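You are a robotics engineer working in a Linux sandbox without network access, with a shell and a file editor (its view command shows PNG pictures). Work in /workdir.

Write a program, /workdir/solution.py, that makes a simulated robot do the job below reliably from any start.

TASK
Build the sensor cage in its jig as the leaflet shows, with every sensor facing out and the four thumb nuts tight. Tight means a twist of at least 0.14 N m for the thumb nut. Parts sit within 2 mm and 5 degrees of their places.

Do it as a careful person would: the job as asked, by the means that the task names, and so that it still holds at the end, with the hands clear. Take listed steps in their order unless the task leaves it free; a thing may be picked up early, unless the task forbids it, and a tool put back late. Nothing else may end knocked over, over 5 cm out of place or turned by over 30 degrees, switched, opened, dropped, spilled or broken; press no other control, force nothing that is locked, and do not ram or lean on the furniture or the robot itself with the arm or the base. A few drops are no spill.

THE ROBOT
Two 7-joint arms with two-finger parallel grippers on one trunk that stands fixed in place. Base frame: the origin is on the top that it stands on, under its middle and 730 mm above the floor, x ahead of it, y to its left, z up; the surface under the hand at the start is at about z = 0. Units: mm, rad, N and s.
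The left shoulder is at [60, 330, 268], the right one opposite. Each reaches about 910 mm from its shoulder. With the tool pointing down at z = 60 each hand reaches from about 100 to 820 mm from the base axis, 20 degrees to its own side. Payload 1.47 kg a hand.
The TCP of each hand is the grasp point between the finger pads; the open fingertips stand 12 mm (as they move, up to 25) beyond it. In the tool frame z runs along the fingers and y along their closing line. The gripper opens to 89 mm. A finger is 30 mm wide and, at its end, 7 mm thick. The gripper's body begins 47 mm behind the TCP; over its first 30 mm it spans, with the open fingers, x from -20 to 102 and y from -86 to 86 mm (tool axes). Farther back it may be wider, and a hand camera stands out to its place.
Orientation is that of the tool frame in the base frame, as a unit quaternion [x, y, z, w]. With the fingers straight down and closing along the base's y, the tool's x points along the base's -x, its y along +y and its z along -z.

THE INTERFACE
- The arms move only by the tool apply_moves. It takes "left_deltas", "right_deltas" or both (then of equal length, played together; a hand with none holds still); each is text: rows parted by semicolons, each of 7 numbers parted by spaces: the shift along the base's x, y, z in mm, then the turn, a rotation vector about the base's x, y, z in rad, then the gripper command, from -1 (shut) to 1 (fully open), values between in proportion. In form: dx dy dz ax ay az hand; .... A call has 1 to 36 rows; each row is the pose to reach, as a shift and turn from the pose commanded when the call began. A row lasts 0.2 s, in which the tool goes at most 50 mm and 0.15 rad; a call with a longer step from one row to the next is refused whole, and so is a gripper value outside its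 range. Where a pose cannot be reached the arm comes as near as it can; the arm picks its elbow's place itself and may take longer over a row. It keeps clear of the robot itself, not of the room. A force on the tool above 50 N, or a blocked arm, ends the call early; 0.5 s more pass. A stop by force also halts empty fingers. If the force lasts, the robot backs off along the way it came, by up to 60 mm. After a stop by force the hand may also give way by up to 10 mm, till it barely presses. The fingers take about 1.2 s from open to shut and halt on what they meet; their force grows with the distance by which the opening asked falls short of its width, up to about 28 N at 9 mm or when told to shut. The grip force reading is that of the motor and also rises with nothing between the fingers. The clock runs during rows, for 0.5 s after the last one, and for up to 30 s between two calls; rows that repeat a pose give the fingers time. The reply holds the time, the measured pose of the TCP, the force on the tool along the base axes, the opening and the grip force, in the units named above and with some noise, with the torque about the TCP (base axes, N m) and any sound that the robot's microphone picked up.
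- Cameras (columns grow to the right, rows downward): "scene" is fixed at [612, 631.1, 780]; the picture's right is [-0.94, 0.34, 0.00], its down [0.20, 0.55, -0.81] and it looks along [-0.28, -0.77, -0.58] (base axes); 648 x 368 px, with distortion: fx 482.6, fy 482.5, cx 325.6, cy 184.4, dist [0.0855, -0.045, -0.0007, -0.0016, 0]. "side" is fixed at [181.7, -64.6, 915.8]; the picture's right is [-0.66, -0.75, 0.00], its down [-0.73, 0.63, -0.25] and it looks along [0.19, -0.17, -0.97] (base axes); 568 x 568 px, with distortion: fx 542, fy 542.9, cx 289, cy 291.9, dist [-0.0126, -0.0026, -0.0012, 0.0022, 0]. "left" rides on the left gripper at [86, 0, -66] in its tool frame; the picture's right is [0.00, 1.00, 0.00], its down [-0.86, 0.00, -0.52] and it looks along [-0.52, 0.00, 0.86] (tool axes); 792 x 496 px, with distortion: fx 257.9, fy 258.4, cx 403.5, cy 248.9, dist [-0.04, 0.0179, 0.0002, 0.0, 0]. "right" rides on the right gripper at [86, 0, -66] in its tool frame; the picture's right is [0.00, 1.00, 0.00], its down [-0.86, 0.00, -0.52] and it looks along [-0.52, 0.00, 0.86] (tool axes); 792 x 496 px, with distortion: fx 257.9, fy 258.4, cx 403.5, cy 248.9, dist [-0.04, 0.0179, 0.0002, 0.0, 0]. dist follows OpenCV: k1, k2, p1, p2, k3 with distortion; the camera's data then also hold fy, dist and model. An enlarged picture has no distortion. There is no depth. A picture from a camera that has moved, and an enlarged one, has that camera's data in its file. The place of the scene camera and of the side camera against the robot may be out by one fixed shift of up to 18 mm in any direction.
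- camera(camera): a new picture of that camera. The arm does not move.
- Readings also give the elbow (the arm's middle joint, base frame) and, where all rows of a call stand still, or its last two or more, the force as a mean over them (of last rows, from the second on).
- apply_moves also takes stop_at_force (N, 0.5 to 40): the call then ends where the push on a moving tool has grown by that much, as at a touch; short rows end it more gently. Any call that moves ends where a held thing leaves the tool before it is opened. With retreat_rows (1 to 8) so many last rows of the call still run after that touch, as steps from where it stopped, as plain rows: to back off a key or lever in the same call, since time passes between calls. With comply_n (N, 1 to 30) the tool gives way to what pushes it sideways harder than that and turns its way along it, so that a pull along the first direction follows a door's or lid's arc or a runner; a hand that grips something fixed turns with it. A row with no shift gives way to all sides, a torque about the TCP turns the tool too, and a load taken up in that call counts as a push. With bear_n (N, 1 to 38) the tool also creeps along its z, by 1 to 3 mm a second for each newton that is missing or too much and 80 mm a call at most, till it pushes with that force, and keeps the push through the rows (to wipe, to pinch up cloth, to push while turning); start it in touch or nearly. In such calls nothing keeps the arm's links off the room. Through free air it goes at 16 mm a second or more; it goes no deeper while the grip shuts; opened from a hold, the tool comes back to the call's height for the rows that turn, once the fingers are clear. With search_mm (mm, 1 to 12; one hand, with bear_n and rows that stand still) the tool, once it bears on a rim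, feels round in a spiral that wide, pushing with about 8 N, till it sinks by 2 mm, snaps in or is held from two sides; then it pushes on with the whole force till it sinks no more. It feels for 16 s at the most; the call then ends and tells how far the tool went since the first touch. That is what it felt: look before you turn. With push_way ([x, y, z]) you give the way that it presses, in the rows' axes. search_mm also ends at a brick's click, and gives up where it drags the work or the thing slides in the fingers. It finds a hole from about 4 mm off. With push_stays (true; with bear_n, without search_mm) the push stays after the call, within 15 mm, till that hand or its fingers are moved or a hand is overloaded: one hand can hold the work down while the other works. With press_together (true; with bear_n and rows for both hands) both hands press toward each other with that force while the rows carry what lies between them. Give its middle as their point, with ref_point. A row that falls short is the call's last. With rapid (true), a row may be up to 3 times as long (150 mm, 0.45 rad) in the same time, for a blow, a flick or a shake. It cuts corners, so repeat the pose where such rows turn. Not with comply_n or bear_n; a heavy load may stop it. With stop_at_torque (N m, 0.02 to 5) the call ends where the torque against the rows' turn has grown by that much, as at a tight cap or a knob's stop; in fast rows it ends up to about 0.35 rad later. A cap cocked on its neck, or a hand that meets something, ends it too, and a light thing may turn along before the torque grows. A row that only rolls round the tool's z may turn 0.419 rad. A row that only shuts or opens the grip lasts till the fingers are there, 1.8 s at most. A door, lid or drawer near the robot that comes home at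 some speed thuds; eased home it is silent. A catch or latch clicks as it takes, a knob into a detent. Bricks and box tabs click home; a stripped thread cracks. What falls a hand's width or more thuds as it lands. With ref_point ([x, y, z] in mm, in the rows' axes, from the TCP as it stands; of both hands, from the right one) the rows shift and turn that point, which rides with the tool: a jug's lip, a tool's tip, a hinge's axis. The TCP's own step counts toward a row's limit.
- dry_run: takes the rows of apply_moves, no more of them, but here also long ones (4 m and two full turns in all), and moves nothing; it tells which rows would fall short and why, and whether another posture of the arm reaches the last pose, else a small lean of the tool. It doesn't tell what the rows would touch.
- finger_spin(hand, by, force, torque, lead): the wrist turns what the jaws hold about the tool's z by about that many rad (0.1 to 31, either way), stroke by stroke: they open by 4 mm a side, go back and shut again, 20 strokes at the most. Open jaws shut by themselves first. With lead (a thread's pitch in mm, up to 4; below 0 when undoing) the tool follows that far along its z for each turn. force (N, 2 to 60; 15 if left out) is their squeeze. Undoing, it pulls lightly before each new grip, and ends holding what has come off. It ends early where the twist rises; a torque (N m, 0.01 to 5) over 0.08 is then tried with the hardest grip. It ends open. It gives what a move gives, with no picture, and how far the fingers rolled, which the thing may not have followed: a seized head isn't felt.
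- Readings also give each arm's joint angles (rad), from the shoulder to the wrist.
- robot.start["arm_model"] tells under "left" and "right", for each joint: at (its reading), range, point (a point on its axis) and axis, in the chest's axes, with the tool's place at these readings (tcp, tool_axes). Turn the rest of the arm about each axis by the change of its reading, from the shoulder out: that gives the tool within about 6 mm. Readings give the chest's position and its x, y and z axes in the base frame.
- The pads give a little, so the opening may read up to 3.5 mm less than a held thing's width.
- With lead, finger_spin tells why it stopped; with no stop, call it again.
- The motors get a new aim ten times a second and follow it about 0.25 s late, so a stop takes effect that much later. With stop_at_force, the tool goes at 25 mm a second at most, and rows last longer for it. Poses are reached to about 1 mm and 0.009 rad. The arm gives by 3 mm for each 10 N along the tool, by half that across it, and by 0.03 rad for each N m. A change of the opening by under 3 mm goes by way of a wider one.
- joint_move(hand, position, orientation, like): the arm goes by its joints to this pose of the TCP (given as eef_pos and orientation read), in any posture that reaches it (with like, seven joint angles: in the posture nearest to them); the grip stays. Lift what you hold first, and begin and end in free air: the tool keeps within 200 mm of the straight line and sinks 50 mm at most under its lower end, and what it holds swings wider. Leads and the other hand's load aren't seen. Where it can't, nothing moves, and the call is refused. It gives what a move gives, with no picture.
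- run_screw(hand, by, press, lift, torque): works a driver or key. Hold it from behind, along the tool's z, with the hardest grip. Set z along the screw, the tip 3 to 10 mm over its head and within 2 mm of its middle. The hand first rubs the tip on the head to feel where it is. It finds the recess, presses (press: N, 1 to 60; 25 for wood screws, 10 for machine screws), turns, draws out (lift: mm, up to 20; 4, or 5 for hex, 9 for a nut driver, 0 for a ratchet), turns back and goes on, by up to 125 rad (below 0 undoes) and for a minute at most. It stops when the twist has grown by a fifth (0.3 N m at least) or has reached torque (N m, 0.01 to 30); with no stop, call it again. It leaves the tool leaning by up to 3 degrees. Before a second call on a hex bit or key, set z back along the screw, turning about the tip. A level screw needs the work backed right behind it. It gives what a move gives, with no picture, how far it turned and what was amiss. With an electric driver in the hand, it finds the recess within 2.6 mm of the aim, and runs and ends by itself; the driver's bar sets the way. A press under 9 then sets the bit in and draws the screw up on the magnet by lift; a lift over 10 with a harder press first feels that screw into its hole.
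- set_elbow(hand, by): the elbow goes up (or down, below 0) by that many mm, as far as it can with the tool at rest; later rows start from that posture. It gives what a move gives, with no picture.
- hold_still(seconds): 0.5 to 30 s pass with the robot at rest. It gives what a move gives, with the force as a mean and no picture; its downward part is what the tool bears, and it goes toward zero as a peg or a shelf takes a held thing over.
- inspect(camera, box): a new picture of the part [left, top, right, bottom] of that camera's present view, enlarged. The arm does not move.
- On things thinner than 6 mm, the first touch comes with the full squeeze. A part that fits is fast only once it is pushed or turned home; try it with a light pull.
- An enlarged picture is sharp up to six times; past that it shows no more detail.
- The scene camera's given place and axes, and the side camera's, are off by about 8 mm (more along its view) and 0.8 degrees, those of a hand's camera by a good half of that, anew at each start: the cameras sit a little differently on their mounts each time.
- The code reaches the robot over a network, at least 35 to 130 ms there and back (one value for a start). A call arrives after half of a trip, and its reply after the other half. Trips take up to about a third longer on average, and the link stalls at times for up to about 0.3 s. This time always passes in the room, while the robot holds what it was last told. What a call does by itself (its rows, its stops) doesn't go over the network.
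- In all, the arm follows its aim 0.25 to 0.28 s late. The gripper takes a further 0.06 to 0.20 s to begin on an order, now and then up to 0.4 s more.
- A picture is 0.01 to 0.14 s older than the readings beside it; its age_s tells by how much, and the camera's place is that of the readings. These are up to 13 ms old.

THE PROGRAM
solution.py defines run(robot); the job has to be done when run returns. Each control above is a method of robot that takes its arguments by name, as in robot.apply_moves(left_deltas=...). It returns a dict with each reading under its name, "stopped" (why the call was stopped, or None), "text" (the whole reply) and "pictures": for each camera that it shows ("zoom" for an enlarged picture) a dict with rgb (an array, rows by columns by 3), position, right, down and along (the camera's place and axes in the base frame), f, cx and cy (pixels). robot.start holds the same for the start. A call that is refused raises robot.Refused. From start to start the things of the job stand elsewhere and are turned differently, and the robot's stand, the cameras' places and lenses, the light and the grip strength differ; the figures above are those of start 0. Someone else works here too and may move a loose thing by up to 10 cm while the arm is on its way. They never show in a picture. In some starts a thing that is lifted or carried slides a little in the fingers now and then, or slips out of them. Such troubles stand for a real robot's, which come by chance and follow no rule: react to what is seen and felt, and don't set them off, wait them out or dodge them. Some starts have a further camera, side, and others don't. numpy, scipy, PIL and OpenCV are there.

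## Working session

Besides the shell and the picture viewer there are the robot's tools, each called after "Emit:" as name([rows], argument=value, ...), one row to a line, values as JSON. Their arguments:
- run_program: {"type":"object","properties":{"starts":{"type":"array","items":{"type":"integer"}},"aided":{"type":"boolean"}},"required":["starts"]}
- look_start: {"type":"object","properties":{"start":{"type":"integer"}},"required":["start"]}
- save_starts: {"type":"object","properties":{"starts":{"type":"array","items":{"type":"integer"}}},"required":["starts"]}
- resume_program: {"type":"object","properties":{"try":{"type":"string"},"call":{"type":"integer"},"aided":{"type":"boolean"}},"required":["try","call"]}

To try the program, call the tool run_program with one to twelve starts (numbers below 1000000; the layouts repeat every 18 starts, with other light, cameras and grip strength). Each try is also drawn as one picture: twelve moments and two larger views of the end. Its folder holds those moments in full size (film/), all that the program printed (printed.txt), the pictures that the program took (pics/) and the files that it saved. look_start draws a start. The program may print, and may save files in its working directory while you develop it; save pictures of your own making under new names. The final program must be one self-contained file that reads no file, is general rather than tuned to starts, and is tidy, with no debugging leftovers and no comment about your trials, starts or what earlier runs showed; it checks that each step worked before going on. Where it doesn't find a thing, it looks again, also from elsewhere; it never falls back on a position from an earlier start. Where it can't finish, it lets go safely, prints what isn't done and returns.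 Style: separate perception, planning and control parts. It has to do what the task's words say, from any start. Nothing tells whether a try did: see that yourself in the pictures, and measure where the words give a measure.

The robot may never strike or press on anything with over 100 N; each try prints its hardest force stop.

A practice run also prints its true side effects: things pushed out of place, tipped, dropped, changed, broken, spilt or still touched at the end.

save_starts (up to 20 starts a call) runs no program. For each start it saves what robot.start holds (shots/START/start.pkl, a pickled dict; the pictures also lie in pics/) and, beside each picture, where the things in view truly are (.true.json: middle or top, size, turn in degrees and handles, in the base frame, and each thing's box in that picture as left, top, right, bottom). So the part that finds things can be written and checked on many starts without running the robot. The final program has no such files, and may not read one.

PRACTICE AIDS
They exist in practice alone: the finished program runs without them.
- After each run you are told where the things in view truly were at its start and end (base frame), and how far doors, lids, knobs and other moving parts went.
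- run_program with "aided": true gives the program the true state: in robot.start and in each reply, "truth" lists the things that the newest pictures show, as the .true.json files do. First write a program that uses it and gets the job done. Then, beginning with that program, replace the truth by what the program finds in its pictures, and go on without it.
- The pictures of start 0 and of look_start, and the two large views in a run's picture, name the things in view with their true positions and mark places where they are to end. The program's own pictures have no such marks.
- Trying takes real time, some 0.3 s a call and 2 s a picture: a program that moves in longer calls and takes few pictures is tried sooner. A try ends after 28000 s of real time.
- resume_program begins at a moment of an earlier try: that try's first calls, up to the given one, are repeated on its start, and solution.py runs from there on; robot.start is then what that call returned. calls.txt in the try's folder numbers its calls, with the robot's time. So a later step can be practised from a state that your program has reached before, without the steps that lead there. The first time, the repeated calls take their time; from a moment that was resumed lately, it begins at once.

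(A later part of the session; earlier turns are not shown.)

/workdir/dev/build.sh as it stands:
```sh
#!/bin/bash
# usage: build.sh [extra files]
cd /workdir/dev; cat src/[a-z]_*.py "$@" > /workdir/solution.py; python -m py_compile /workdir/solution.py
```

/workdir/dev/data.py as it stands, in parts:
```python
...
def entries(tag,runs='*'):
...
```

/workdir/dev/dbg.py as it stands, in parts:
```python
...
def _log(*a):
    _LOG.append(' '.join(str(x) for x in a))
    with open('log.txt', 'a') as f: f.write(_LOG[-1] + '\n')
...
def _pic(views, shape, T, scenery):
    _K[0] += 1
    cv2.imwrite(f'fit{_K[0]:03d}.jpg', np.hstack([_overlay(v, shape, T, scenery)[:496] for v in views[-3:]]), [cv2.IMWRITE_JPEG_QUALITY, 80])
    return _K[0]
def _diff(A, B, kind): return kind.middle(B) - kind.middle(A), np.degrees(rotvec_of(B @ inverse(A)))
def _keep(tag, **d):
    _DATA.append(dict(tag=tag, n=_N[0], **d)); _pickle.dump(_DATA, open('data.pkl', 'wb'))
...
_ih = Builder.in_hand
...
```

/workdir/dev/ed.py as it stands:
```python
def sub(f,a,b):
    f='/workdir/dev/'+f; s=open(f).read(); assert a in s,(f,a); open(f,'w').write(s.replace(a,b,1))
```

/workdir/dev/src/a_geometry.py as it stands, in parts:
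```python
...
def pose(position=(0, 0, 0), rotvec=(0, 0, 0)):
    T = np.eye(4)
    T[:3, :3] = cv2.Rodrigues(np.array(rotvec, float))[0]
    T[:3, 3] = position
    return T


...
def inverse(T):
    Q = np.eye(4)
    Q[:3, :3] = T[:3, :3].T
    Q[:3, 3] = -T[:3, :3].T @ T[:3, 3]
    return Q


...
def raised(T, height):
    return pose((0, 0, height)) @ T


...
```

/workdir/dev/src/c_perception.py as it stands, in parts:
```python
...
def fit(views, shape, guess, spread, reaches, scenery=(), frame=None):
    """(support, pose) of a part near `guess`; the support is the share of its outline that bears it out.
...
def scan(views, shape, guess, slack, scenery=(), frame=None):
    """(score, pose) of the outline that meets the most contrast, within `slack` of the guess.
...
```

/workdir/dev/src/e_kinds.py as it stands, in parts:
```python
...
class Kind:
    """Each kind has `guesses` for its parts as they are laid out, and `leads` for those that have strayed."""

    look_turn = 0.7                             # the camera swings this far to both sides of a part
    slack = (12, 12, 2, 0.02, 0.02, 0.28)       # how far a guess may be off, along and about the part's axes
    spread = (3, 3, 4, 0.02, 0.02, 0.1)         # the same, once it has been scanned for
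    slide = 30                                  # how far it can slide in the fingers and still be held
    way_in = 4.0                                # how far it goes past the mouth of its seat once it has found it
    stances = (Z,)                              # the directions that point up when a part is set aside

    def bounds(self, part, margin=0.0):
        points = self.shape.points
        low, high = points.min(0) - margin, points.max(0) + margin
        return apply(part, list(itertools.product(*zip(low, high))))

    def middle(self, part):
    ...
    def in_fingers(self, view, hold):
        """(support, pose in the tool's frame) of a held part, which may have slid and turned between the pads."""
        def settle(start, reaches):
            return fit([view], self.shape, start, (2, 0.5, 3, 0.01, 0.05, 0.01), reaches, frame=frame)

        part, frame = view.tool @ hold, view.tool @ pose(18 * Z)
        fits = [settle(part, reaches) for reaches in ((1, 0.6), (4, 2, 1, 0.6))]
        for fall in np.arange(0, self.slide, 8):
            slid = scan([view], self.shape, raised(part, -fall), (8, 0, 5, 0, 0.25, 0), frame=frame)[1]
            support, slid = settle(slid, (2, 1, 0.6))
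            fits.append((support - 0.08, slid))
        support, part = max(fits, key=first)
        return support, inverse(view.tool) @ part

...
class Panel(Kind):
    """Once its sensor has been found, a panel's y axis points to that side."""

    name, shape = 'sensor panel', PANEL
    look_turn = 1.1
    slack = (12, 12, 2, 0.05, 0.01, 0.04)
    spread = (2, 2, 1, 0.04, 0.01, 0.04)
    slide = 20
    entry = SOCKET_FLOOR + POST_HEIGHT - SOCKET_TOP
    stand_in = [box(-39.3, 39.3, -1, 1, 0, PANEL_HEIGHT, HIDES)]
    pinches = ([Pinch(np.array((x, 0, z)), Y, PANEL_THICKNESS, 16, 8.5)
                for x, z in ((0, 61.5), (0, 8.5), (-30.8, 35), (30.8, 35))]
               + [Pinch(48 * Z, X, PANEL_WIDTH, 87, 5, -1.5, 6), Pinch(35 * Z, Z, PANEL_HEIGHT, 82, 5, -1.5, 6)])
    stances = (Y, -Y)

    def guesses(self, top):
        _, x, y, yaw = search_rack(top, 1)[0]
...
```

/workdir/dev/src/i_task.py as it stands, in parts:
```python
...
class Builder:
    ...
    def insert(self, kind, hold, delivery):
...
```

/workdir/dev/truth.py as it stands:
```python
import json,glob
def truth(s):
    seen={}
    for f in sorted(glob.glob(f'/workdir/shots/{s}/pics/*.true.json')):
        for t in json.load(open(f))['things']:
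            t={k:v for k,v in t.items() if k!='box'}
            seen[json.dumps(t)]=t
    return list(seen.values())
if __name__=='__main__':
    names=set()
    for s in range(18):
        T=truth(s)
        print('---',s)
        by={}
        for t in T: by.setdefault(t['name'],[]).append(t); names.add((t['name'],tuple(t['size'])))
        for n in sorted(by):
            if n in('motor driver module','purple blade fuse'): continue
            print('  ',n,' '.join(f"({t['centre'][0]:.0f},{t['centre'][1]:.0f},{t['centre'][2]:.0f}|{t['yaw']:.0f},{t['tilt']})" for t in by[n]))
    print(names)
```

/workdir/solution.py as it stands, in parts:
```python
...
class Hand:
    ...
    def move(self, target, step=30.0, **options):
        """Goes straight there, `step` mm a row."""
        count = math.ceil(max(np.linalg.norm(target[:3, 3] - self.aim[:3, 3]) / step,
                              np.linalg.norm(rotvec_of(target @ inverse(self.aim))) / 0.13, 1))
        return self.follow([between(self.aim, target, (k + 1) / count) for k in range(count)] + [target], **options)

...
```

```bash
cd /workdir && cat dev/src/i_task.py; cat dev/dbg.py dev/nospin.py dev/x5.py dev/lg dev/data.py
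```

```text
# ======================================================================================
# The job
# ======================================================================================

class Builder:
    PATIENCE = 16       # steps that may go by without a part being fitted

    def __init__(self, robot):
        self.robot = robot
        self.hand, self.idle_hand = Hand(robot, 'right'), Hand(robot, 'left')
        self.arm = Kinematics(robot.start, 'right')
        self.eye, self.space = Eye(robot, self.hand), Space(self.arm)
        self.kinds = [Post(), Panel(), Lid(), Nut()]
        self.homes = {kind: [] for kind in self.kinds}      # where the parts were laid out
        self.loose = {kind: [] for kind in self.kinds}      # where they are believed to be, the next one first
        self.fitted = {kind: {} for kind in self.kinds}     # by the number of the seat
        self.tight, self.mistaken = set(), []
        self.jig, self.spots, self.load = None, [], NO_LOAD
        self.doubt = None                                   # a place where things may not be as believed

    # ---------------------------------------------------------------- what is where

    def free_seats(self, kind):
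        return {number: seat for number, seat in enumerate(kind.seats(self.jig)) if number not in self.fitted[kind]}

    def stand_ins(self, kind, part):
        """Rough solids for the known parts, other than this one."""
        return [solid for other_kind in self.kinds for other in (*self.loose[other_kind], *self.fitted[other_kind].values())
                if other_kind is not kind or kind.apart(part, other) for solid in placed(other_kind.stand_in, other)]

    def scenery(self, kind, part):
        solids = placed(JIG_STAND_IN, self.jig, HIDES) + self.stand_ins(kind, part)
        return [solid for solid in solids if np.linalg.norm(solid.centre - kind.middle(part)) < 130] + kind.cover(part)

    def is_possible(self, kind, part):
        """Whether a loose part can be there: on the near bench, and neither in the jig's plate nor in a fitted part."""
        middle = kind.middle(part)
        return (middle[0] - self.jig[0, 3] < 232 and JIG_STAND_IN[0].distance(apply(inverse(self.jig), middle)) > 3
                and all(kind.apart(part, other) for other in self.fitted[kind].values()))

    def planner(self, kind, part):
        """A planner for this part, among all the others."""
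        self.space.things = placed(JIG_STAND_IN, self.jig) + self.stand_ins(kind, part)
        return Planner(self.space, kind, self.free_seats(kind), self.spots)

    # ---------------------------------------------------------------- getting about

    def rise(self):
        clear = self.space.over(self.hand.aim, self.load)
        if clear[2, 3] > self.hand.aim[2, 3] + 4 and not self.hand.move(clear):
            raise Trouble('the hand could not rise')

    def travel(self, target, angles):
        self.rise()
        for route in self.space.routes(self.hand.angles, angles, self.load) if angles is not None else ():
            with contextlib.suppress(self.robot.Refused):
                for waypoint in route:
                    self.hand.swing(self.arm.forward(waypoint)[0], waypoint)
                return self.hand.swing(target, angles)
        raise Trouble('the arm found no way there')

    @contextlib.contextmanager
    def trying(self, tool):
        """Notes a pose of the tool that leads to trouble, so that later plans avoid it."""
        try:
            yield
        except Dropped:
            raise
        except Trouble:
            self.space.failed.append(tool)
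            raise

    def release(self, opening):
        self.hand.open(opening)
        self.load = NO_LOAD
        self.hand.move(drawn_back(self.hand.aim, BACK_OFF))

    def get_ready(self):
        """Parks the left hand in front of its own shoulder, and brings the right one over the work."""
        left, right, other_arm = self.idle_hand, self.hand, Kinematics(self.robot.start, 'left')
        left.move(pose(other_arm.shoulder * (1, 1, 0) + (290, 0, 330))
                  @ upright(0, 0, 0, -other_arm.bearing(left.pose[:3, 3])) @ pose(rotvec=rotvec_of(left.pose)), 45)
        right.open(4)
        angles = np.r_[self.space.visit([tool_at(self.space.hub + 320 * Z, 0)], right.angles)[1][:6], right.angles[6]]
        right.swing(self.arm.forward(angles)[0], angles)

    def stand_clear(self):
        """Lets go of anything held on the first thing below, and takes the hand up and away."""
        if self.hand.held_width is not None:
            self.hand.move(raised(self.hand.aim, -self.hand.aim[2, 3]), 4, stop_at_force=4)
            self.release(min(self.hand.held_width + 12, Hand.WIDEST))
        next(self.ring(self.space.hub, 300, [0]), None)

    # ---------------------------------------------------------------- looking round

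    def ring(self, centre, height, bearings):
        """Takes the hand over a place, with the camera at each bearing from straight out that it can get to."""
        for bearing in sorted(bearings, key=lambda bearing: bearing * np.sign(self.hand.angles[6])):
            target = tool_at((*centre[:2], height), self.arm.bearing(centre) + bearing)
            with contextlib.suppress(Trouble):
                self.travel(target, self.space.visit([target], self.hand.angles)[1])
                yield bearing

    def look_round(self, centre, height=310, bearings=np.arange(-2.5, 2.6, 1.0)):
        views = [self.eye.wide() for _ in self.ring(centre, height, bearings)]
        if len(views) < 2:
            raise Trouble('the hand could not look round')
        return views

    def survey(self, views):
        """The bench round the jig as seen from above."""
        top = TopView(views, self.jig[:2, 3] - (380, 340), self.jig[:2, 3] + (250, 380), 2.0)
        self.spots = free_spots(top, self.jig, self.arm.shoulder)
        return top

    def measure_jig(self, near):
        """Finds the exact place of the jig and of the camera on its mount. Gives wide views of the bench."""
        eye, self.space.middle = self.eye, near
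        views = self.look_round(self.space.hub)
        seen = sight_jig(views, near, 110)
        if len(seen) < 2:
            raise Trouble('the jig was not seen again')
        wide, sightings = zip(*seen)
        jig, eye.mount, _ = calibrate(wide, sightings[0], np.eye(4), (4, 3, 2, 1.5), sightings)
        outline = apply(jig, list(itertools.product((-56, 56), (-56, 56), (SOCKET_FLOOR, BOLT_TOP))))
        close = []
        for height, bearings in ((260, (-1, 1)), (175, (-2, 0, 2))):
            close += [eye.close(outline) for _ in self.ring(self.arm.outward(jig[:3, 3], 240), height, bearings)]
        jig, eye.mount, support = calibrate(close, jig, eye.mount, (2, 1, 0.6, 0.4))
        if support < 0.55:
            raise Trouble('the jig could not be measured')
        self.jig, self.space.middle = jig, jig[:3, 3]
        for view in views:
            view.mount = eye.mount
        return views

    def take_stock(self):
        """Finds the jig, from other places if need be, and then the parts round it."""
        hub = self.space.hub
        for shift, height in (((0, 0), 310), ((-30, -60), 270), ((40, 90), 270), ((0, 0), 240)):
            try:
                centre = self.arm.outward(hub + (*shift, 0), 270)
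                seen = sight_jig(self.look_round(centre, height, (-2.1, 0, 2.1)), centre, 280)
                if seen:
                    top = self.survey(self.measure_jig(seen[0][1][:3, 3]))
                    break
            except Trouble as trouble:
                print(f'Looking again: {trouble}.')
        else:
            raise Trouble('the jig was not found')
        for kind in self.kinds:
            guesses = [guess for guess in kind.guesses(top) if gap(guess, self.jig) > 70]
            self.homes[kind] = guesses[:len(self.free_seats(kind))]
            self.loose[kind] = list(self.homes[kind])

    def hunt(self, kind, place):
        """Looks round a place for the parts of this kind that are not yet fitted, however they lie."""
        self.hand.move(raised(self.hand.aim, max(0.0, 240 - self.hand.aim[2, 3])))
        self.hand.open(4)
        views = self.look_round(self.space.vantage(place), 240)
        top, seats = self.survey(views), self.free_seats(kind).values()
        leads = [*kind.leads(top, self.homes[kind]), *((part, STRAY_SLACK) for part in (*self.loose[kind], *seats))]
        scans = [scan(views, kind.shape, guess, slack, kind.cover(guess)) for guess, slack in leads]
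        sightings = [(0.5, part) for part in self.loose[kind]]
        for _, part in distinct([found for found in scans if self.is_possible(kind, found[1])], kind)[:12]:
            support, part = kind.refine(views, part, (2, 1.2), self.scenery(kind, part))
            sightings.append((kind.merit(support, part, top), part))
        sightings = [(merit - 0.12 * sum(not kind.apart(part, other) for other in self.mistaken), part) for merit, part in sightings]
        parts = [part for merit, part in distinct(sightings, kind) if merit > 0.35][:len(seats)]
        self.loose[kind] = sorted(parts, key=lambda part: np.linalg.norm(kind.middle(part)[:2] - place[:2]))

    def examine(self, kind, guess):
        """Looks closely from two sides. Gives the part's pose and the views."""
        pickup, views = self.planner(kind, guess).easiest(guess, self.hand.angles), []
        if pickup.tool is not None:
            for look, angles in self.space.looks(drawn_back(pickup.tool, BACK_OFF), pickup.angles, kind.look_turn):
                with contextlib.suppress(Trouble), self.trying(look):
                    self.travel(look, angles)
                    views.append(self.eye.close(kind.bounds(guess, max(kind.slack) + 4)))
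        support, part = kind.locate(views, guess, self.scenery(kind, guess)) if views else (0, None)
        if support < 0.45:
            self.mistaken.append(guess)
            raise Trouble('it is not where it was expected')
        return kind.oriented(views, part), views

    # ---------------------------------------------------------------- picking

    def approach(self, kind, views, pickup):
        """Brings the open fingers round the part, after a last look. Gives the part's pose."""
        hand, pinch, part, scenery = self.hand, pickup.pinch, pickup.part, self.scenery(kind, pickup.part)
        self.travel(self.space.over(drawn_back(pickup.tool, BACK_OFF)), pickup.angles)
        hand.set_opening(pinch.opening)
        hand.reach(drawn_back(pickup.tool, BACK_OFF))
        view = self.eye.close(kind.bounds(part, 6))
        support, seen = kind.refine([view], part, (2.5, 1.2, 0.6), scenery)
        if support < 0.3:
            raise Trouble('it is no longer there')
        part = straightened(kind.refine([*views, view], part, (2, 1, 0.6), scenery)[1], pinch.point)
        grasp = part @ inverse(pickup.part) @ pickup.tool
        hand.move(drawn_back(grasp, BACK_OFF - 10))
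        hand.move(grasp, 4, stop_at_force=6)
        if np.linalg.norm(hand.pose[:3, 3] - grasp[:3, 3]) > 4:
            hand.move(drawn_back(grasp, BACK_OFF))
            raise Trouble('the fingers met something')
        return part

    def pick(self, kind, views, pickup):
        """Takes up the part; gives its pose in the tool's frame."""
        hand, pinch = self.hand, pickup.pinch
        part = self.approach(kind, views, pickup)
        try:
            hand.grip(pinch.width)
            hold = squeezed(inverse(hand.pose) @ part, pinch)
            self.load = kind.bounds(hold)
            if not hand.move(raised(hand.aim, 20), 4, stop_at_force=15):
                raise Trouble('it is stuck')
        except Trouble:
            self.release(pinch.opening)
            raise
        self.rise()
        return self.in_hand(kind, hold)

    def in_hand(self, kind, hold):
        """The part's pose in the tool's frame, corrected if it has moved in the fingers."""
        part = self.hand.pose @ hold
        view = self.eye.close(np.vstack([kind.bounds(part, 10), kind.bounds(raised(part, -kind.slide))]))
        support, seen = kind.in_fingers(view, hold)
        if support > 0.5 and np.linalg.norm(kind.bounds(seen) - kind.bounds(hold), axis=1).max() > 1.5:
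            hold = seen
        self.load = kind.bounds(hold)
        return hold

    # ---------------------------------------------------------------- placing

    def set_down(self, kind, hold, part):
        goal = part @ inverse(self.in_hand(kind, hold))
        self.hand.move(raised(goal, 15), 10, stop_at_force=4)
        self.hand.move(raised(goal, -1), 1.5, stop_at_force=4)

    def enter(self, kind, goal):
        """Feels round for the way into the seat. Gives the goal of the tool as corrected by that, or None."""
        hand, across = self.hand, goal[:3, 1]
        hand.move(raised(goal, self.hand.aim[2, 3] - goal[2, 3]))
        hand.reach(raised(goal, kind.entry + 6))
        for a, b in ((0, 0), (0, 0.6), (0, -0.6), (1, 0), (-1, 0), (0, 1.2), (0, -1.2), (2, 0), (-2, 0)):
            aim = pose(a * np.cross(across, Z) + b * across) @ goal
            hand.move(raised(aim, kind.entry + 4), 3)
            hand.move(raised(aim, kind.entry - 6), 0.7, stop_at_force=5)
            if hand.pose[2, 3] - goal[2, 3] < kind.entry - kind.way_in:
                return aim
        return None

    def push_home(self, kind, goal, delivery):
        """Takes a part that has entered its seat as far as the hand is to take it. Tells whether it got there."""
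        hand, short = self.hand, delivery.let_go[2, 3] - delivery.part[2, 3]
        if isinstance(kind, Nut):
            hand.follow([wound(hand.aim, delivery.part, angle) for angle in np.linspace(0, FIRST_TURN, 7)])
            return True
        if short > 1:
            return hand.move(raised(goal, short), 4, stop_at_force=12)
        if kind.entry < 20 or hand.move(raised(goal, 8), 4, stop_at_force=12):
            hand.move(raised(goal, -4), 1, stop_at_force=10)
        return hand.pose[2, 3] - goal[2, 3] < 3

    def insert(self, kind, hold, delivery):
        for _ in range(2):
            hold = self.in_hand(kind, hold)
            self.rise()
            goal = self.enter(kind, delivery.part @ inverse(hold))
            if goal is not None and self.push_home(kind, goal, delivery):
                return
            self.rise()
        raise Trouble('it does not go in')

    def deliver(self, kind, planner, hold, pinch):
        """Takes the part to a seat or sets it aside; gives its pose there."""
        delivery = planner.delivery(self.hand.pose @ hold, self.hand.pose, pinch, self.hand.angles)
        if delivery.part is None:
            raise Trouble('there is nowhere to take it')
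        goal = delivery.let_go @ inverse(hold)
        with self.trying(goal):
            self.travel(self.space.over(goal, self.load), delivery.angles)
            if delivery.seat is None:
                self.set_down(kind, hold, delivery.let_go)
            else:
                self.insert(kind, hold, delivery)
        return delivery.part

    def carry(self, kind, part, views):
        """Takes a part on towards its seat, or back if that fails. Gives its new pose."""
        planner = self.planner(kind, part)
        pickup = planner.plan(straightened(part, kind.shape.middle), self.hand.angles)[1]
        if pickup is None:
            self.mistaken.append(part)
            raise Trouble('there is no way to carry it')
        with self.trying(pickup.tool):
            hold = self.pick(kind, views, pickup)
        try:
            part = self.deliver(kind, planner, hold, pickup.pinch)
        except Dropped:
            raise
        except Trouble as trouble:
            print(f'Putting the {kind.name} back: {trouble}.')
            self.travel(self.space.over(pickup.tool, self.load), pickup.angles)
            self.set_down(kind, hold, pickup.part)
        self.release(pickup.pinch.opening)
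        return part

    def tighten(self, kind, nut, views):
        """Runs a nut down its bolt till the twist is reached."""
        pickup = self.planner(kind, nut).twist(nut, self.hand.angles)
        if pickup.tool is None:
            raise Trouble('there is no room to turn it')
        with self.trying(pickup.tool):
            self.approach(kind, views, pickup)
            tight = any(self.hand.screw(31) for _ in range(SPINS))
            self.release(pickup.pinch.opening)
            if not tight:
                raise Trouble('it does not come tight')

    # ---------------------------------------------------------------- step by step

    def step(self, kind):
        """Looks at the next part: notes it as fitted if it is, and takes it further if not."""
        guess = self.loose[kind].pop(0)
        self.doubt = kind.middle(guess)
        part, views = self.examine(kind, guess)
        seat, place = min(self.free_seats(kind).items(), key=lambda seat: gap(seat[1], part))
        if kind.sits(part, place) and (not isinstance(kind, Nut) or seat in self.tight):
            self.fitted[kind][seat] = part
        elif isinstance(kind, Nut) and kind.sits(part, place, kind.entry + 2):
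            self.loose[kind].insert(0, place)
            self.tighten(kind, raised(place, part[2, 3] - place[2, 3]), views)
            self.tight.add(seat)
        else:
            self.loose[kind].insert(0, part)
            self.loose[kind][0] = self.carry(kind, part, views)
        self.doubt = None

    def fit_all(self, kind):
        elsewhere = itertools.cycle(apply(self.jig, np.c_[np.vstack([(0, 0), circle(170, sides=5)]), np.zeros(6)]))
        patience = self.PATIENCE
        while self.free_seats(kind):
            if not patience:
                raise Trouble(f'a {kind.name} could not be fitted')
            done = len(self.fitted[kind])
            try:
                if self.doubt is not None or not self.loose[kind]:
                    place, self.doubt = next(elsewhere) if self.doubt is None else self.doubt, None
                    self.hunt(kind, place)
                else:
                    self.step(kind)
            except Dropped:
                print(f'A {kind.name} slipped out of the fingers.')
                self.load, self.doubt = NO_LOAD, self.hand.pose[:3, 3]
                self.loose[kind].pop(0)
            except (Trouble, self.robot.Refused) as trouble:
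                print(f'Trouble with a {kind.name}: {trouble}.')
                if self.hand.held_width is not None:
                    self.stand_clear()
            patience = patience - 1 if len(self.fitted[kind]) == done else self.PATIENCE

    def build(self):
        try:
            self.get_ready()
            self.take_stock()
            for kind in self.kinds:
                self.fit_all(kind)
            print('The cage is built and its four thumb nuts are tight.')
        except (Trouble, self.robot.Refused) as trouble:
            counts = ', '.join(f'{len(kind.seats(np.eye(4))) - len(self.fitted[kind])} x {kind.name}' for kind in self.kinds)
            print(f'Not finished: {trouble}. Still to be fitted: {counts}.')
        with contextlib.suppress(Trouble, self.robot.Refused):
            self.stand_clear()


SPINS = 6


def run(robot):
    Builder(robot).build()


# ---------------------------------------------------------------- dev only
import time as _time, pickle as _pickle, sys as _sys, traceback as _tb
np.set_printoptions(precision=2, suppress=True, linewidth=220)
_LOG = []
_N = [0]; _LIMIT = 5000
def _log(*a):
    _LOG.append(' '.join(str(x) for x in a))
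    with open('log.txt', 'a') as f: f.write(_LOG[-1] + '\n')
def _p(T):
    return f'{T[:3,3]} yaw {math.degrees(yaw_of(T)):.1f} up {np.degrees(T[:2,2]*np.sign(T[2,2]))}'
def _who():
    return '>'.join(f.name for f in _tb.extract_stack()[:-2] if f.name in _NAMES)
_NAMES = {n for n in dir(Builder) if not n.startswith('__')} - {'build', 'fit_all', 'step', 'carry', 'trying'}
class _Spy:
    def __init__(s, robot): s._r = robot; s.start = robot.start; s.Refused = robot.Refused
    def __getattr__(s, name):
        def call(**kw):
            opts = {k: v for k, v in kw.items() if not k.endswith('deltas') and k not in ('hand', 'camera', 'orientation', 'like', 'position')}
            try: r = getattr(s._r, name)(**kw)
            except s._r.Refused as e:
                _log('--', name, 'REFUSED', _who(), e, np.array(kw.get('position', 0)), np.array(kw.get('like', 0))); raise
            _N[0] += 1
            if _N[0] > _LIMIT: raise RuntimeError('limit')
            if name == 'dry_run': _log(_N[0], name, r['text'][:200]); return r
            if name in ('camera', 'inspect'):
                for p in r['pictures'].values(): p['n'] = _N[0]
                _log(_N[0], name, _who()); return r
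            f = r.get('right_mean force', r['right_contact_force'])
            head = r['text'].split('time:')[0].strip().replace('\n', ' ')[:400]
            if name == 'finger_spin': head = ' | '.join(l for l in r['text'].split('\n') if not l.startswith(('left', 'right_', 'chest', 'time')))[:500]
            extra = [l for l in r['text'].split('\n') if 'sound' in l.lower() or 'heard' in l.lower()]
            _log(_N[0], f"{r['time']:.0f}s", name[:5], _who(), opts or '', np.array(r['right_eef_pos']), 'F', np.array(f), 'T', np.array(r['right_ft_torque']),
                 'w', r['right_width'], r['right_grasp_force'], 'el', int(r['right_elbow'][1]), np.array(r['right_joint angles']) if name == 'joint_move' else '', r['stopped'] or '', head, *extra)
            return r
        return call
_View = View.__init__
def _vi(s, picture, *a): _View(s, picture, *a); s.n = picture.get('n', 0); s.opening = a[0]
View.__init__ = _vi
def _overlay(view, shape, T, scenery):
    im = view.rgb[:, :, ::-1].astype(np.float32); im = (255 * (im / 255) ** 0.7).astype(np.uint8).copy()
    m = EdgeMatch(view, shape, T, view.camera, 0.6, scenery)
    if len(m.points):
        for a, w, k in zip(view.project(apply(T, m.points)), m.weights, np.abs(m.misfit(T, view.camera))):
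            cv2.circle(im, tuple(np.round(a).astype(int)), 2, (0, 255, 0) if w > .1 and k < .3 else (0, 0, 255), -1)
    return im
_K = [0]; _DATA = []
def _pic(views, shape, T, scenery):
    _K[0] += 1
    cv2.imwrite(f'fit{_K[0]:03d}.jpg', np.hstack([_overlay(v, shape, T, scenery)[:496] for v in views[-3:]]), [cv2.IMWRITE_JPEG_QUALITY, 80])
    return _K[0]
def _diff(A, B, kind): return kind.middle(B) - kind.middle(A), np.degrees(rotvec_of(B @ inverse(A)))
def _keep(tag, **d):
    _DATA.append(dict(tag=tag, n=_N[0], **d)); _pickle.dump(_DATA, open('data.pkl', 'wb'))
def _ser(scenery): return [(s.lower, s.upper, s.tone) for s in scenery]
_locate = Kind.locate
def locate(s, views, guess, scenery):
    sup, T = _locate(s, views, guess, scenery)
    _log('   LOCATE', _pic(views, s.shape, T, scenery), s.name, [v.n for v in views], s.middle(T), f'yaw {math.degrees(yaw_of(T)):.1f} z', T[:3, 2], 'moved', *_diff(guess, T, s), f'sup {sup:.2f}')
    _keep('locate', kind=s.name, views=[(v.n, v.opening) for v in views], guess=guess, scenery=_ser(scenery), result=T, support=sup, mount=views[0].mount)
    return sup, T
Kind.locate = locate
_refine = Kind.refine
def refine(s, views, guess, reaches, scenery):
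    sup, T = _refine(s, views, guess, reaches, scenery)
    if _who().endswith('approach'): _log('   FIT', _pic(views, s.shape, T, scenery) if len(views) > 1 else '', [v.n for v in views], 'moved', *_diff(guess, T, s), f'sup {sup:.2f}')
    if _who().endswith('hunt'): _log('   SIGHT', s.middle(T).round(), 'z', T[:3, 2], f'sup {sup:.2f}')
    return sup, T
Kind.refine = refine
_fit = fit; _LAST = []
def fit(views, shape, guess, spread, reaches, scenery=(), frame=None):
    r = _fit(views, shape, guess, spread, reaches, scenery, frame)
    _LAST[:] = _LAST[-2:] + [(r, views)]
    return r
_ih = Builder.in_hand
def in_hand(s, kind, hold):
    h = _ih(s, kind, hold); (sup, T), views = max(_LAST, key=lambda r: r[0][0])
    _log('   HOLD', _pic(views, kind.shape, T, ()), 'moved', *_diff(hold, inverse(views[0].tool) @ T, kind), 'sup', np.array([r[0][0] for r in _LAST]), 'USED' * (h is not hold))
    _keep('hold', kind=kind.name, views=[(v.n, v.opening) for v in views], hold=hold, mount=views[0].mount)
    return h
Builder.in_hand = in_hand
_hunt = Builder.hunt
def hunt(s, kind, place):
    t = _time.time(); loose = list(s.loose[kind]); _hunt(s, kind, place)
    _log('   HUNTED', kind.name, place, [(kind.middle(p).round(), p[:3, 2].round(1)) for p in s.loose[kind]], f'{_time.time()-t:.0f}s')
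    if _LAST: _keep('hunt', kind=kind.name, place=place, views=[(v.n, v.opening) for v in _LAST[-1][1]], loose=loose, homes=s.homes[kind], fitted=dict(s.fitted[kind]), jig=s.jig, mount=s.eye.mount)
Builder.hunt = hunt
_step = Builder.step
def step(s, kind):
    _log('=== STEP', kind.name, 'fitted', list(s.fitted[kind])); _step(s, kind)
Builder.step = step
_cal = calibrate
def calibrate(views, *a):
    J, M, sup = _cal(views, *a)
    _log('   CAL', len(views), _p(J), 'mount', M[:3, 3], np.degrees(rotvec_of(M)), f'sup {sup:.2f}')
    _pickle.dump((J, M), open('cal.pkl', 'wb'))
    return J, M, sup
_se = sensor_evidence
def sensor_evidence(views, panel):
    e = _se(views, panel); _log('   SENSOR', round(float(e), 3)); return e
_plan = Planner.plan
def plan(s, part, start, limit=math.inf, stops=2):
    t = _time.time(); c, p = _plan(s, part, start, limit, stops)
    if stops == 2: _log('   PLAN', round(float(c), 2), *([round(float(p.cost), 2), _p(p.tool), 'w', p.pinch.width, p.pinch.point, p.angles] if p else []), f'{_time.time()-t:.0f}s')
    return c, p
Planner.plan = plan
_del = Planner.delivery
def delivery(s, part, tool, pinch, start, *a):
    d = _del(s, part, tool, pinch, start, *a)
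    if not a and d.part is not None: _log('   DELIVER', round(float(d.cost), 2), 'seat', d.seat, d.part[:3, 3], 'z', d.part[:3, 2], 'tool', _p(d.let_go @ inverse(part) @ tool), d.angles, 'off', *_diff(d.part, d.let_go, s.kind))
    return d
Planner.delivery = delivery
_Trouble = Trouble.__init__
def _ti(s, *a): _Trouble(s, *a); _log('   TROUBLE', _who(), *a)
Trouble.__init__ = _ti
_run = run
def run(robot):
    t = _time.time()
    try: _run(_Spy(robot))
    except Exception:
        _log(_tb.format_exc()); print(_tb.format_exc()[-400:])
    print('real', round(_time.time() - t), 's; cpu', round(_time.process_time()), 'troubles', sum('TROUBLE' in l for l in _LOG))
_screw = Hand.screw
def screw(self, by):
    _screw(self, min(by, 3.2)); return True
Hand.screw = screw
_sits = Nut.sits
Nut.sits = lambda self, part, seat, height=8.0: _sits(self, part, seat, height)
def _x(robot):
    """drop parts on purpose and photograph where they land"""
    b = Builder(robot); b.get_ready(); b.find_jig()
    rng = np.random.default_rng(int(abs(b.hand.pose[0, 3] * 1000 + b.eye.mount[0, 3] * 1e6)))
    post, panel, lid, nut = b.kinds
    data = []
    for kind in (nut, nut, nut, lid, panel, panel, post, post):
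        try:
            part, views = b.find(kind)
            planner = b.planner(kind, part)
            pickup = planner.easiest(straightened(part, kind.middle(np.eye(4))), b.hand.angles)
            hold = b.pick(kind, part, views, pickup)
            if rng.random() < 0.4:
                to = b.hand.aim.copy(); to[:2, 3] += (b.space.hub[:2] - to[:2, 3]) * rng.uniform(0.15, 0.7)
                b.hand.move(to)
            b.hand.open(pickup.pinch.opening)
        except Trouble:
            b.hand.open(30)
        b.load = NO_LOAD
        at = b.hand.pose[:3, 3].copy()
        b.hand.set_opening(4); b.hand.move(raised(b.hand.aim, 20))
        try: views = b.look_round(b.space.vantage(at), 240)
        except Trouble: continue
        r = robot.camera(camera='right'); r2 = robot.camera(camera='scene')
        truth = {json.dumps(t.get('middle', t.get('centre'))): t for t in r.get('truth', []) + r2.get('truth', [])}
        data.append(dict(kind=kind.name, at=at, views=[v.n for v in views], truth=list(truth.values()), jig=b.jig, mount=b.eye.mount,
                         loose={k.name: list(v) for k, v in b.loose.items()}))
        _pickle.dump(data, open('drops.pkl', 'wb'))
import json
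_run = _x
#!/bin/bash
# usage: lg run_dir from to [extra exclude]
awk -v a=$2 -v b=$3 '/^[0-9]/{n=$1} n>=a&&n<=b' /workdir/runs/$1/log.txt | grep -v " inspect \| camera ${4:+\|$4}" | sed -E 's/ +/ /g; s/\[ /[/g; s/ \]/]/g; s/; the commanded pose.*//; s/\(right hand\): the force on the tool changed by as much as was asked/F/; s/\{.stop_at_force.: ([0-9.]+)\}/sf\1/; s/>go_to>travel//' | cut -c1-${W:-200}
from lib import *
KINDS={k.name:k for k in (Post(),Panel(),Lid(),Nut())}
def entries(tag,runs='*'):
    for f in sorted(glob.glob(f'/workdir/runs/{runs}/data.pkl')):
        run=f.split('/')[-2]; P=runviews(run)
        for d in pickle.load(open(f,'rb')):
            if d['tag']==tag:
                d['run']=run; d['K']=KINDS[d['kind']]
                d['V']=lambda d=d,P=P:[View(loadpic(P[n]),o,d['mount']) for n,o in d['views']]
                if 'scenery' in d: d['scenery']=[Solid(*s) for s in d['scenery']]
                yield d
```

```bash
cd /workdir/dev && cat lib.py && ./build.sh && cat > t14.py <<'EOF'
from data import *
import time
for i,d in enumerate(entries('hold')):
    K=d['K']; view=d['V']()[0]; hold=d['hold']
    part, frame = view.tool @ hold, view.tool @ pose(18 * Z)
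    def settle(start, reaches):
        return fit([view], K.shape, start, (2, 0.5, 3, 0.01, 0.05, 0.01), reaches, frame=frame)
    t=time.time()
    direct=[settle(part, r) for r in ((1, 0.6), (4, 2, 1, 0.6))]
    slid=[settle(scan([view], K.shape, raised(part, -fall), (8, 0, 5, 0, 0.25, 0), frame=frame)[1],(2,1,0.6)) for fall in np.arange(0,K.slide,8)]
    def s(r):
        h=inverse(view.tool)@r[1]
        return f'{r[0]:.2f}/{np.linalg.norm(K.bounds(h)-K.bounds(hold),axis=1).max():.1f}'
    print(i,d['run'],d['n'],K.name[-5:],*map(s,direct),'|',*map(s,slid),f'{time.time()-t:.1f}s')
EOF
OMP_NUM_THREADS=1 python t14.py 2>&1 | cut -c1-130
```

```text
import glob, json, sys, time, pickle
_src=''.join(open(f).read() for f in sorted(glob.glob('/workdir/dev/src/[a-z]_*.py')))
exec(compile(_src,'src','exec'))
sys.path.insert(0,'/workdir/dev')
from truth import truth
from vis import loadpic, sheet
np.set_printoptions(precision=2,suppress=True,linewidth=170)
JIGS={s:(336,-150) for s in range(18)}
JIGS.update({0:(336,-250),8:(336,-350),10:(336,-350),11:(286,-300),12:(286,-300),13:(236,-350),17:(336,-250)})
def overlay(view,shape,T,reach=1,scenery=(),scale=1,gain=1):
    im=cv2.resize(np.clip(view.rgb[:,:,::-1]*float(gain),0,255).astype(np.uint8),None,fx=scale,fy=scale,interpolation=cv2.INTER_CUBIC)
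    m=EdgeMatch(view,shape,T,view.camera,reach,scenery)
    uv=view.project(apply(T,m.points)); e=np.abs(m.misfit(T,view.camera))
    for a,w,k in zip(uv,m.weights,e):
        cv2.circle(im,tuple(np.round((a+.5)*scale-.5).astype(int)),1,(0,255,0) if w>.1 and k<.3 else (0,0,255),-1)
    return im
def runviews(run):
    """log number -> picture path"""
    R=f'/workdir/runs/{run}/'
    ns=[int(l.split()[0]) for l in open(R+'log.txt') if len(l.split())>1 and l.split()[1] in('inspect','camera')]
    fs=sorted((f for f in glob.glob(R+'pics/*.png') if not f.split('/')[-1].startswith('000')),key=lambda f:int(f.split('/')[-1].split('_')[0]))
    if len(ns)!=len(fs): print('mismatch',len(ns),len(fs))
    return dict(zip(ns[::-1],fs[::-1]))
0 018_start120 44  post 0.69/0.8 0.68/0.8 | 0.52/16.9 0.63/21.1 0.77/24.9 0.92/25.9 1.8s
1 018_start120 47  post 0.54/1.7 0.59/3.4 | 0.64/14.9 0.71/21.2 0.87/28.7 0.87/29.1 1.5s
2 018_start120 82  post 0.94/1.5 0.95/1.5 | 0.70/8.2 0.67/18.1 0.68/16.3 0.67/18.5 1.8s
3 018_start120 85  post 0.95/0.9 0.95/0.9 | 0.73/6.7 0.73/6.4 0.67/15.6 0.66/14.7 1.6s
4 018_start120 120  post 0.93/1.5 0.92/1.5 | 0.80/9.6 0.69/13.3 0.67/21.3 0.66/21.9 1.5s
5 018_start120 123  post 0.97/1.7 0.96/1.7 | 0.76/6.7 0.67/16.7 0.86/8.2 0.66/21.8 1.5s
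6 018_start120 158  post 0.60/3.0 0.69/3.7 | 0.58/16.1 0.15/22.1 0.29/41.2 0.35/40.6 1.9s
7 018_start120 162  post 0.91/0.6 0.84/2.2 | 0.89/2.2 0.90/2.3 0.89/1.4 0.56/17.8 1.8s
8 018_start120 218  post 0.92/1.6 0.93/1.5 | 0.74/8.4 0.65/17.1 0.63/19.1 0.65/17.1 1.7s
9 018_start120 221  post 0.92/0.7 0.92/0.7 | 0.75/7.6 0.67/13.9 0.68/15.3 0.66/14.3 1.8s
10 018_start121 44  post 0.96/1.5 0.96/1.5 | 0.78/10.4 0.74/12.5 0.67/18.9 0.62/26.8 1.8s
11 018_start121 47  post 0.96/0.9 0.96/0.9 | 0.77/10.5 0.72/17.6 0.68/20.7 0.65/26.3 1.7s
12 018_start121 71  post 0.95/1.6 0.95/1.6 | 0.80/5.9 0.76/11.1 0.65/19.6 0.58/19.3 1.8s
13 018_start121 74  post 0.95/0.9 0.95/0.9 | 0.73/8.0 0.66/12.8 0.65/17.2 0.62/18.1 2.0s
14 018_start121 98  post 0.96/1.2 0.94/1.4 | 0.82/8.0 0.69/13.1 0.64/21.5 0.61/30.8 1.7s
15 018_start121 101  post 0.96/1.3 0.96/1.3 | 0.77/8.9 0.74/12.6 0.66/21.9 0.61/28.1 1.7s
16 018_start121 125  post 0.94/1.1 0.96/1.1 | 0.77/7.6 0.73/11.6 0.62/25.1 0.64/25.8 1.7s
17 018_start121 128  post 0.94/1.5 0.97/1.3 | 0.93/5.0 0.75/11.0 0.71/16.5 0.65/25.2 1.6s
18 018_start121 152 panel 0.91/0.7 0.91/0.7 | 0.99/21.1 0.69/27.4 0.91/30.0 0.5s
19 018_start121 155 panel 0.99/0.9 0.99/0.9 | 0.54/27.1 0.47/29.0 0.48/33.0 0.6s
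20 018_start121 179 panel 0.97/0.3 0.97/0.3 | 0.73/28.0 0.74/26.2 0.58/27.7 0.7s
21 018_start121 182 panel 0.99/0.3 0.99/0.3 | 0.62/33.3 0.55/36.3 0.72/35.8 0.6s
22 018_start121 207 panel 0.95/0.6 0.95/0.6 | 0.73/32.1 0.50/28.7 0.65/51.6 0.5s
23 018_start121 210 panel 0.93/0.5 0.93/0.5 | 0.53/36.8 0.45/38.3 0.46/43.0 0.6s
24 018_start121 234 panel 0.77/0.2 0.77/0.2 | 1.00/12.8 1.00/12.9 0.95/15.1 0.5s
25 018_start121 237 panel 0.91/0.2 0.91/0.2 | 0.90/14.4 0.89/19.0 0.90/26.4 0.5s
26 018_start121 264 panel 0.78/0.8 0.67/2.1 | 0.76/0.8 0.74/0.9 0.38/9.4 0.14/29.7 1.7s
27 018_start121 269 panel 0.79/0.8 0.79/0.8 | 0.78/0.8 0.72/1.9 0.28/27.0 0.34/24.1 1.6s
28 018_start121 292 b nut 0.96/0.5 0.97/0.6 | 0.87/1.1 0.46/4.0 0.3s
29 018_start121 295 b nut 0.90/0.3 0.92/0.4 | 0.75/3.7 0.72/4.2 0.3s
30 018_start121 333 b nut 0.97/0.2 0.96/0.3 | 0.97/0.3 0.50/14.1 0.3s
31 018_start121 336 b nut 0.98/0.3 0.97/0.3 | 0.59/5.1 0.54/5.8 0.3s
32 018_start121 396 b nut 0.97/0.4 0.98/0.4 | 0.73/3.8 0.97/4.7 0.2s
33 018_start121 400 b nut 0.95/0.3 0.95/0.4 | 0.74/4.2 0.80/11.2 0.2s
34 018_start121 420 b nut 0.95/0.5 0.96/0.5 | 0.53/7.3 0.95/0.8 0.3s
35 018_start121 422 b nut 0.92/0.5 0.94/0.4 | 0.95/1.5 0.50/8.0 0.3s
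36 018_start121 444 b nut 0.93/0.3 0.96/0.2 | 0.65/1.6 0.50/5.9 0.3s
37 018_start121 446 b nut 0.94/0.3 0.98/0.3 | 0.52/5.6 0.47/6.2 0.4s
38 018_start121 468 b nut 0.91/0.3 0.90/0.2 | 0.91/1.0 0.51/6.5 0.3s
39 018_start121 470 b nut 0.90/0.3 0.90/0.3 | 0.49/7.5 0.51/8.5 0.4s
40 018_start121 492 b nut 0.91/0.8 0.92/0.7 | 0.82/2.5 0.48/8.9 0.4s
41 018_start121 494 b nut 0.93/0.7 0.91/0.7 | 0.93/0.7 0.57/7.6 0.3s
42 018_start121 516 b nut 0.97/0.3 0.97/0.2 | 0.50/6.1 0.48/7.8 0.3s
43 018_start121 518 b nut 0.93/0.2 0.94/0.2 | 0.90/1.6 0.47/7.1 0.4s
44 018_start121 540 b nut 0.89/0.4 0.89/0.4 | 0.89/1.7 0.54/6.6 0.4s
45 018_start121 542 b nut 0.89/0.4 0.87/0.4 | 0.86/0.4 0.48/13.0 0.4s
46 018_start121 564 b nut 0.95/0.8 0.94/0.7 | 0.34/12.0 0.47/7.2 0.3s
47 018_start121 566 b nut 0.96/0.7 0.95/0.7 | 0.51/6.5 0.46/6.9 0.4s
48 018_start121 606 b nut 0.92/0.6 0.92/0.6 | 0.92/0.5 0.45/13.3 0.3s
49 018_start121 608 b nut 0.94/0.6 0.93/0.5 | 0.73/3.8 0.72/1.4 0.4s
50 018_start121 630 b nut 0.95/0.3 0.95/0.4 | 0.74/4.6 0.97/0.5 0.3s
51 018_start121 632 b nut 0.97/0.3 0.97/0.4 | 0.53/5.4 0.95/0.3 0.3s
52 018_start121 654 b nut 0.96/0.4 0.95/0.4 | 0.54/6.6 0.95/0.4 0.4s
53 018_start121 656 b nut 0.96/0.4 0.96/0.4 | 0.82/3.4 0.95/0.4 0.4s
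54 018_start121 678 b nut 0.97/1.0 0.97/1.0 | 0.72/3.7 0.98/0.9 0.3s
55 018_start121 680 b nut 0.95/1.0 0.97/1.0 | 0.98/1.0 0.43/12.2 0.3s
```

```bash
cd /workdir/dev && cp -r src src_v3 && cat > /tmp/e1.py <<'EOF'
import sys; sys.path.insert(0,'/workdir/dev')
from ed import sub
sub('src/e_kinds.py', """        for fall in np.arange(0, self.slide, 8):
""", """        for fall in np.arange(0, self.slide, 8) if max(fits, key=first)[0] < 0.85 else ():
""")
sub('src/e_kinds.py', """    slide = 30                                  # how far it can slide in the fingers and still be held
""", """    slide = 30                                  # how far it can be seen to have slid in the fingers
    leeway = 3                                  # how far it can have slid unseen
""")
sub('src/e_kinds.py', """    slide = 20
""", """    slide, leeway = 0, 15                       # the hand camera sees a held panel edge on
""")
sub('src/i_task.py', """        if kind.entry < 20 or hand.move(raised(goal, 8), 4, stop_at_force=12):
            hand.move(raised(goal, -4), 1, stop_at_force=10)
        return hand.pose[2, 3] - goal[2, 3] < 3
""", """        if kind.entry < 20 or hand.move(raised(goal, 8), 4, stop_at_force=12):
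            hand.move(raised(goal, -4), 1, stop_at_force=10)
        return hand.pose[2, 3] - goal[2, 3] < kind.leeway
""")
sub('src/i_task.py', """range(SPINS))""", """range(self.SPINS))""")
sub('src/i_task.py', """SPINS = 6


""", "")
sub('src/i_task.py', """    PATIENCE = 16       # steps that may go by without a part being fitted
""", """    PATIENCE = 16       # steps that may go by without a part being fitted
    SPINS = 5           # times five turns, which is more than a nut has to go
""")
sub('dbg.py', """_ih = Builder.in_hand
def in_hand(s, kind, hold):
    h = _ih(s, kind, hold); (sup, T), views = max(_LAST, key=lambda r: r[0][0])
    _log('   HOLD', _pic(views, kind.shape, T, ()), 'moved', *_diff(hold, inverse(views[0].tool) @ T, kind), 'sup', np.array([r[0][0] for r in _LAST]), 'USED' * (h is not hold))
    _keep('hold', kind=kind.name, views=[(v.n, v.opening) for v in views], hold=hold, mount=views[0].mount)
    return h
Builder.in_hand = in_hand
""", """_if = Kind.in_fingers
def in_fingers(s, view, hold):
    sup, h = _if(s, view, hold)
    far = np.linalg.norm(s.bounds(h) - s.bounds(hold), axis=1).max()
    _log('   HOLD', _pic([view], s.shape, view.tool @ h, ()), 'moved', *_diff(hold, h, s), f'sup {sup:.2f} far {far:.1f}', 'USED' * int(sup > 0.5 and far > 1.5))
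    _keep('hold', kind=s.name, views=[(view.n, view.opening)], hold=hold, mount=view.mount)
    return sup, h
Kind.in_fingers = in_fingers
""")
sub('dbg.py', "_LIMIT = 5000", "_LIMIT = 1000")
EOF
python /tmp/e1.py && ./build.sh dbg.py && grep -c "" ../solution.py && ls -la --time-style=full-iso /workdir/runs | tail -30 | awk '{print $7,$9}' | cut -c1-8,19- | tr '\n' ' '
```

```text
2072
16:58:42 009_start13 17:08:40 010_start13 17:18:03 010_start4 17:37:34 011_start4 18:03:22 012_start13 18:20:19 013_start100 18:32:25 013_start101 18:23:56 013_start102 18:19:48 013_start103 18:27:10 013_start104 18:25:53 013_start105 18:19:07 013_start106 18:30:26 013_start107 18:23:52 013_start108 18:27:10 013_start109 18:24:46 013_start110 18:28:14 013_start111 18:40:38 014_start106 18:43:37 015_start13 19:40:28 016_start12 19:40:40 016_start13 19:39:37 016_start4 19:59:10 017_start112 19:59:18 017_start113 19:59:20 017_start114 19:59:18 017_start115 19:59:09 017_start116 19:59:18 017_start117 21:09:18 018_start120 22:08:00 018_start121 
```

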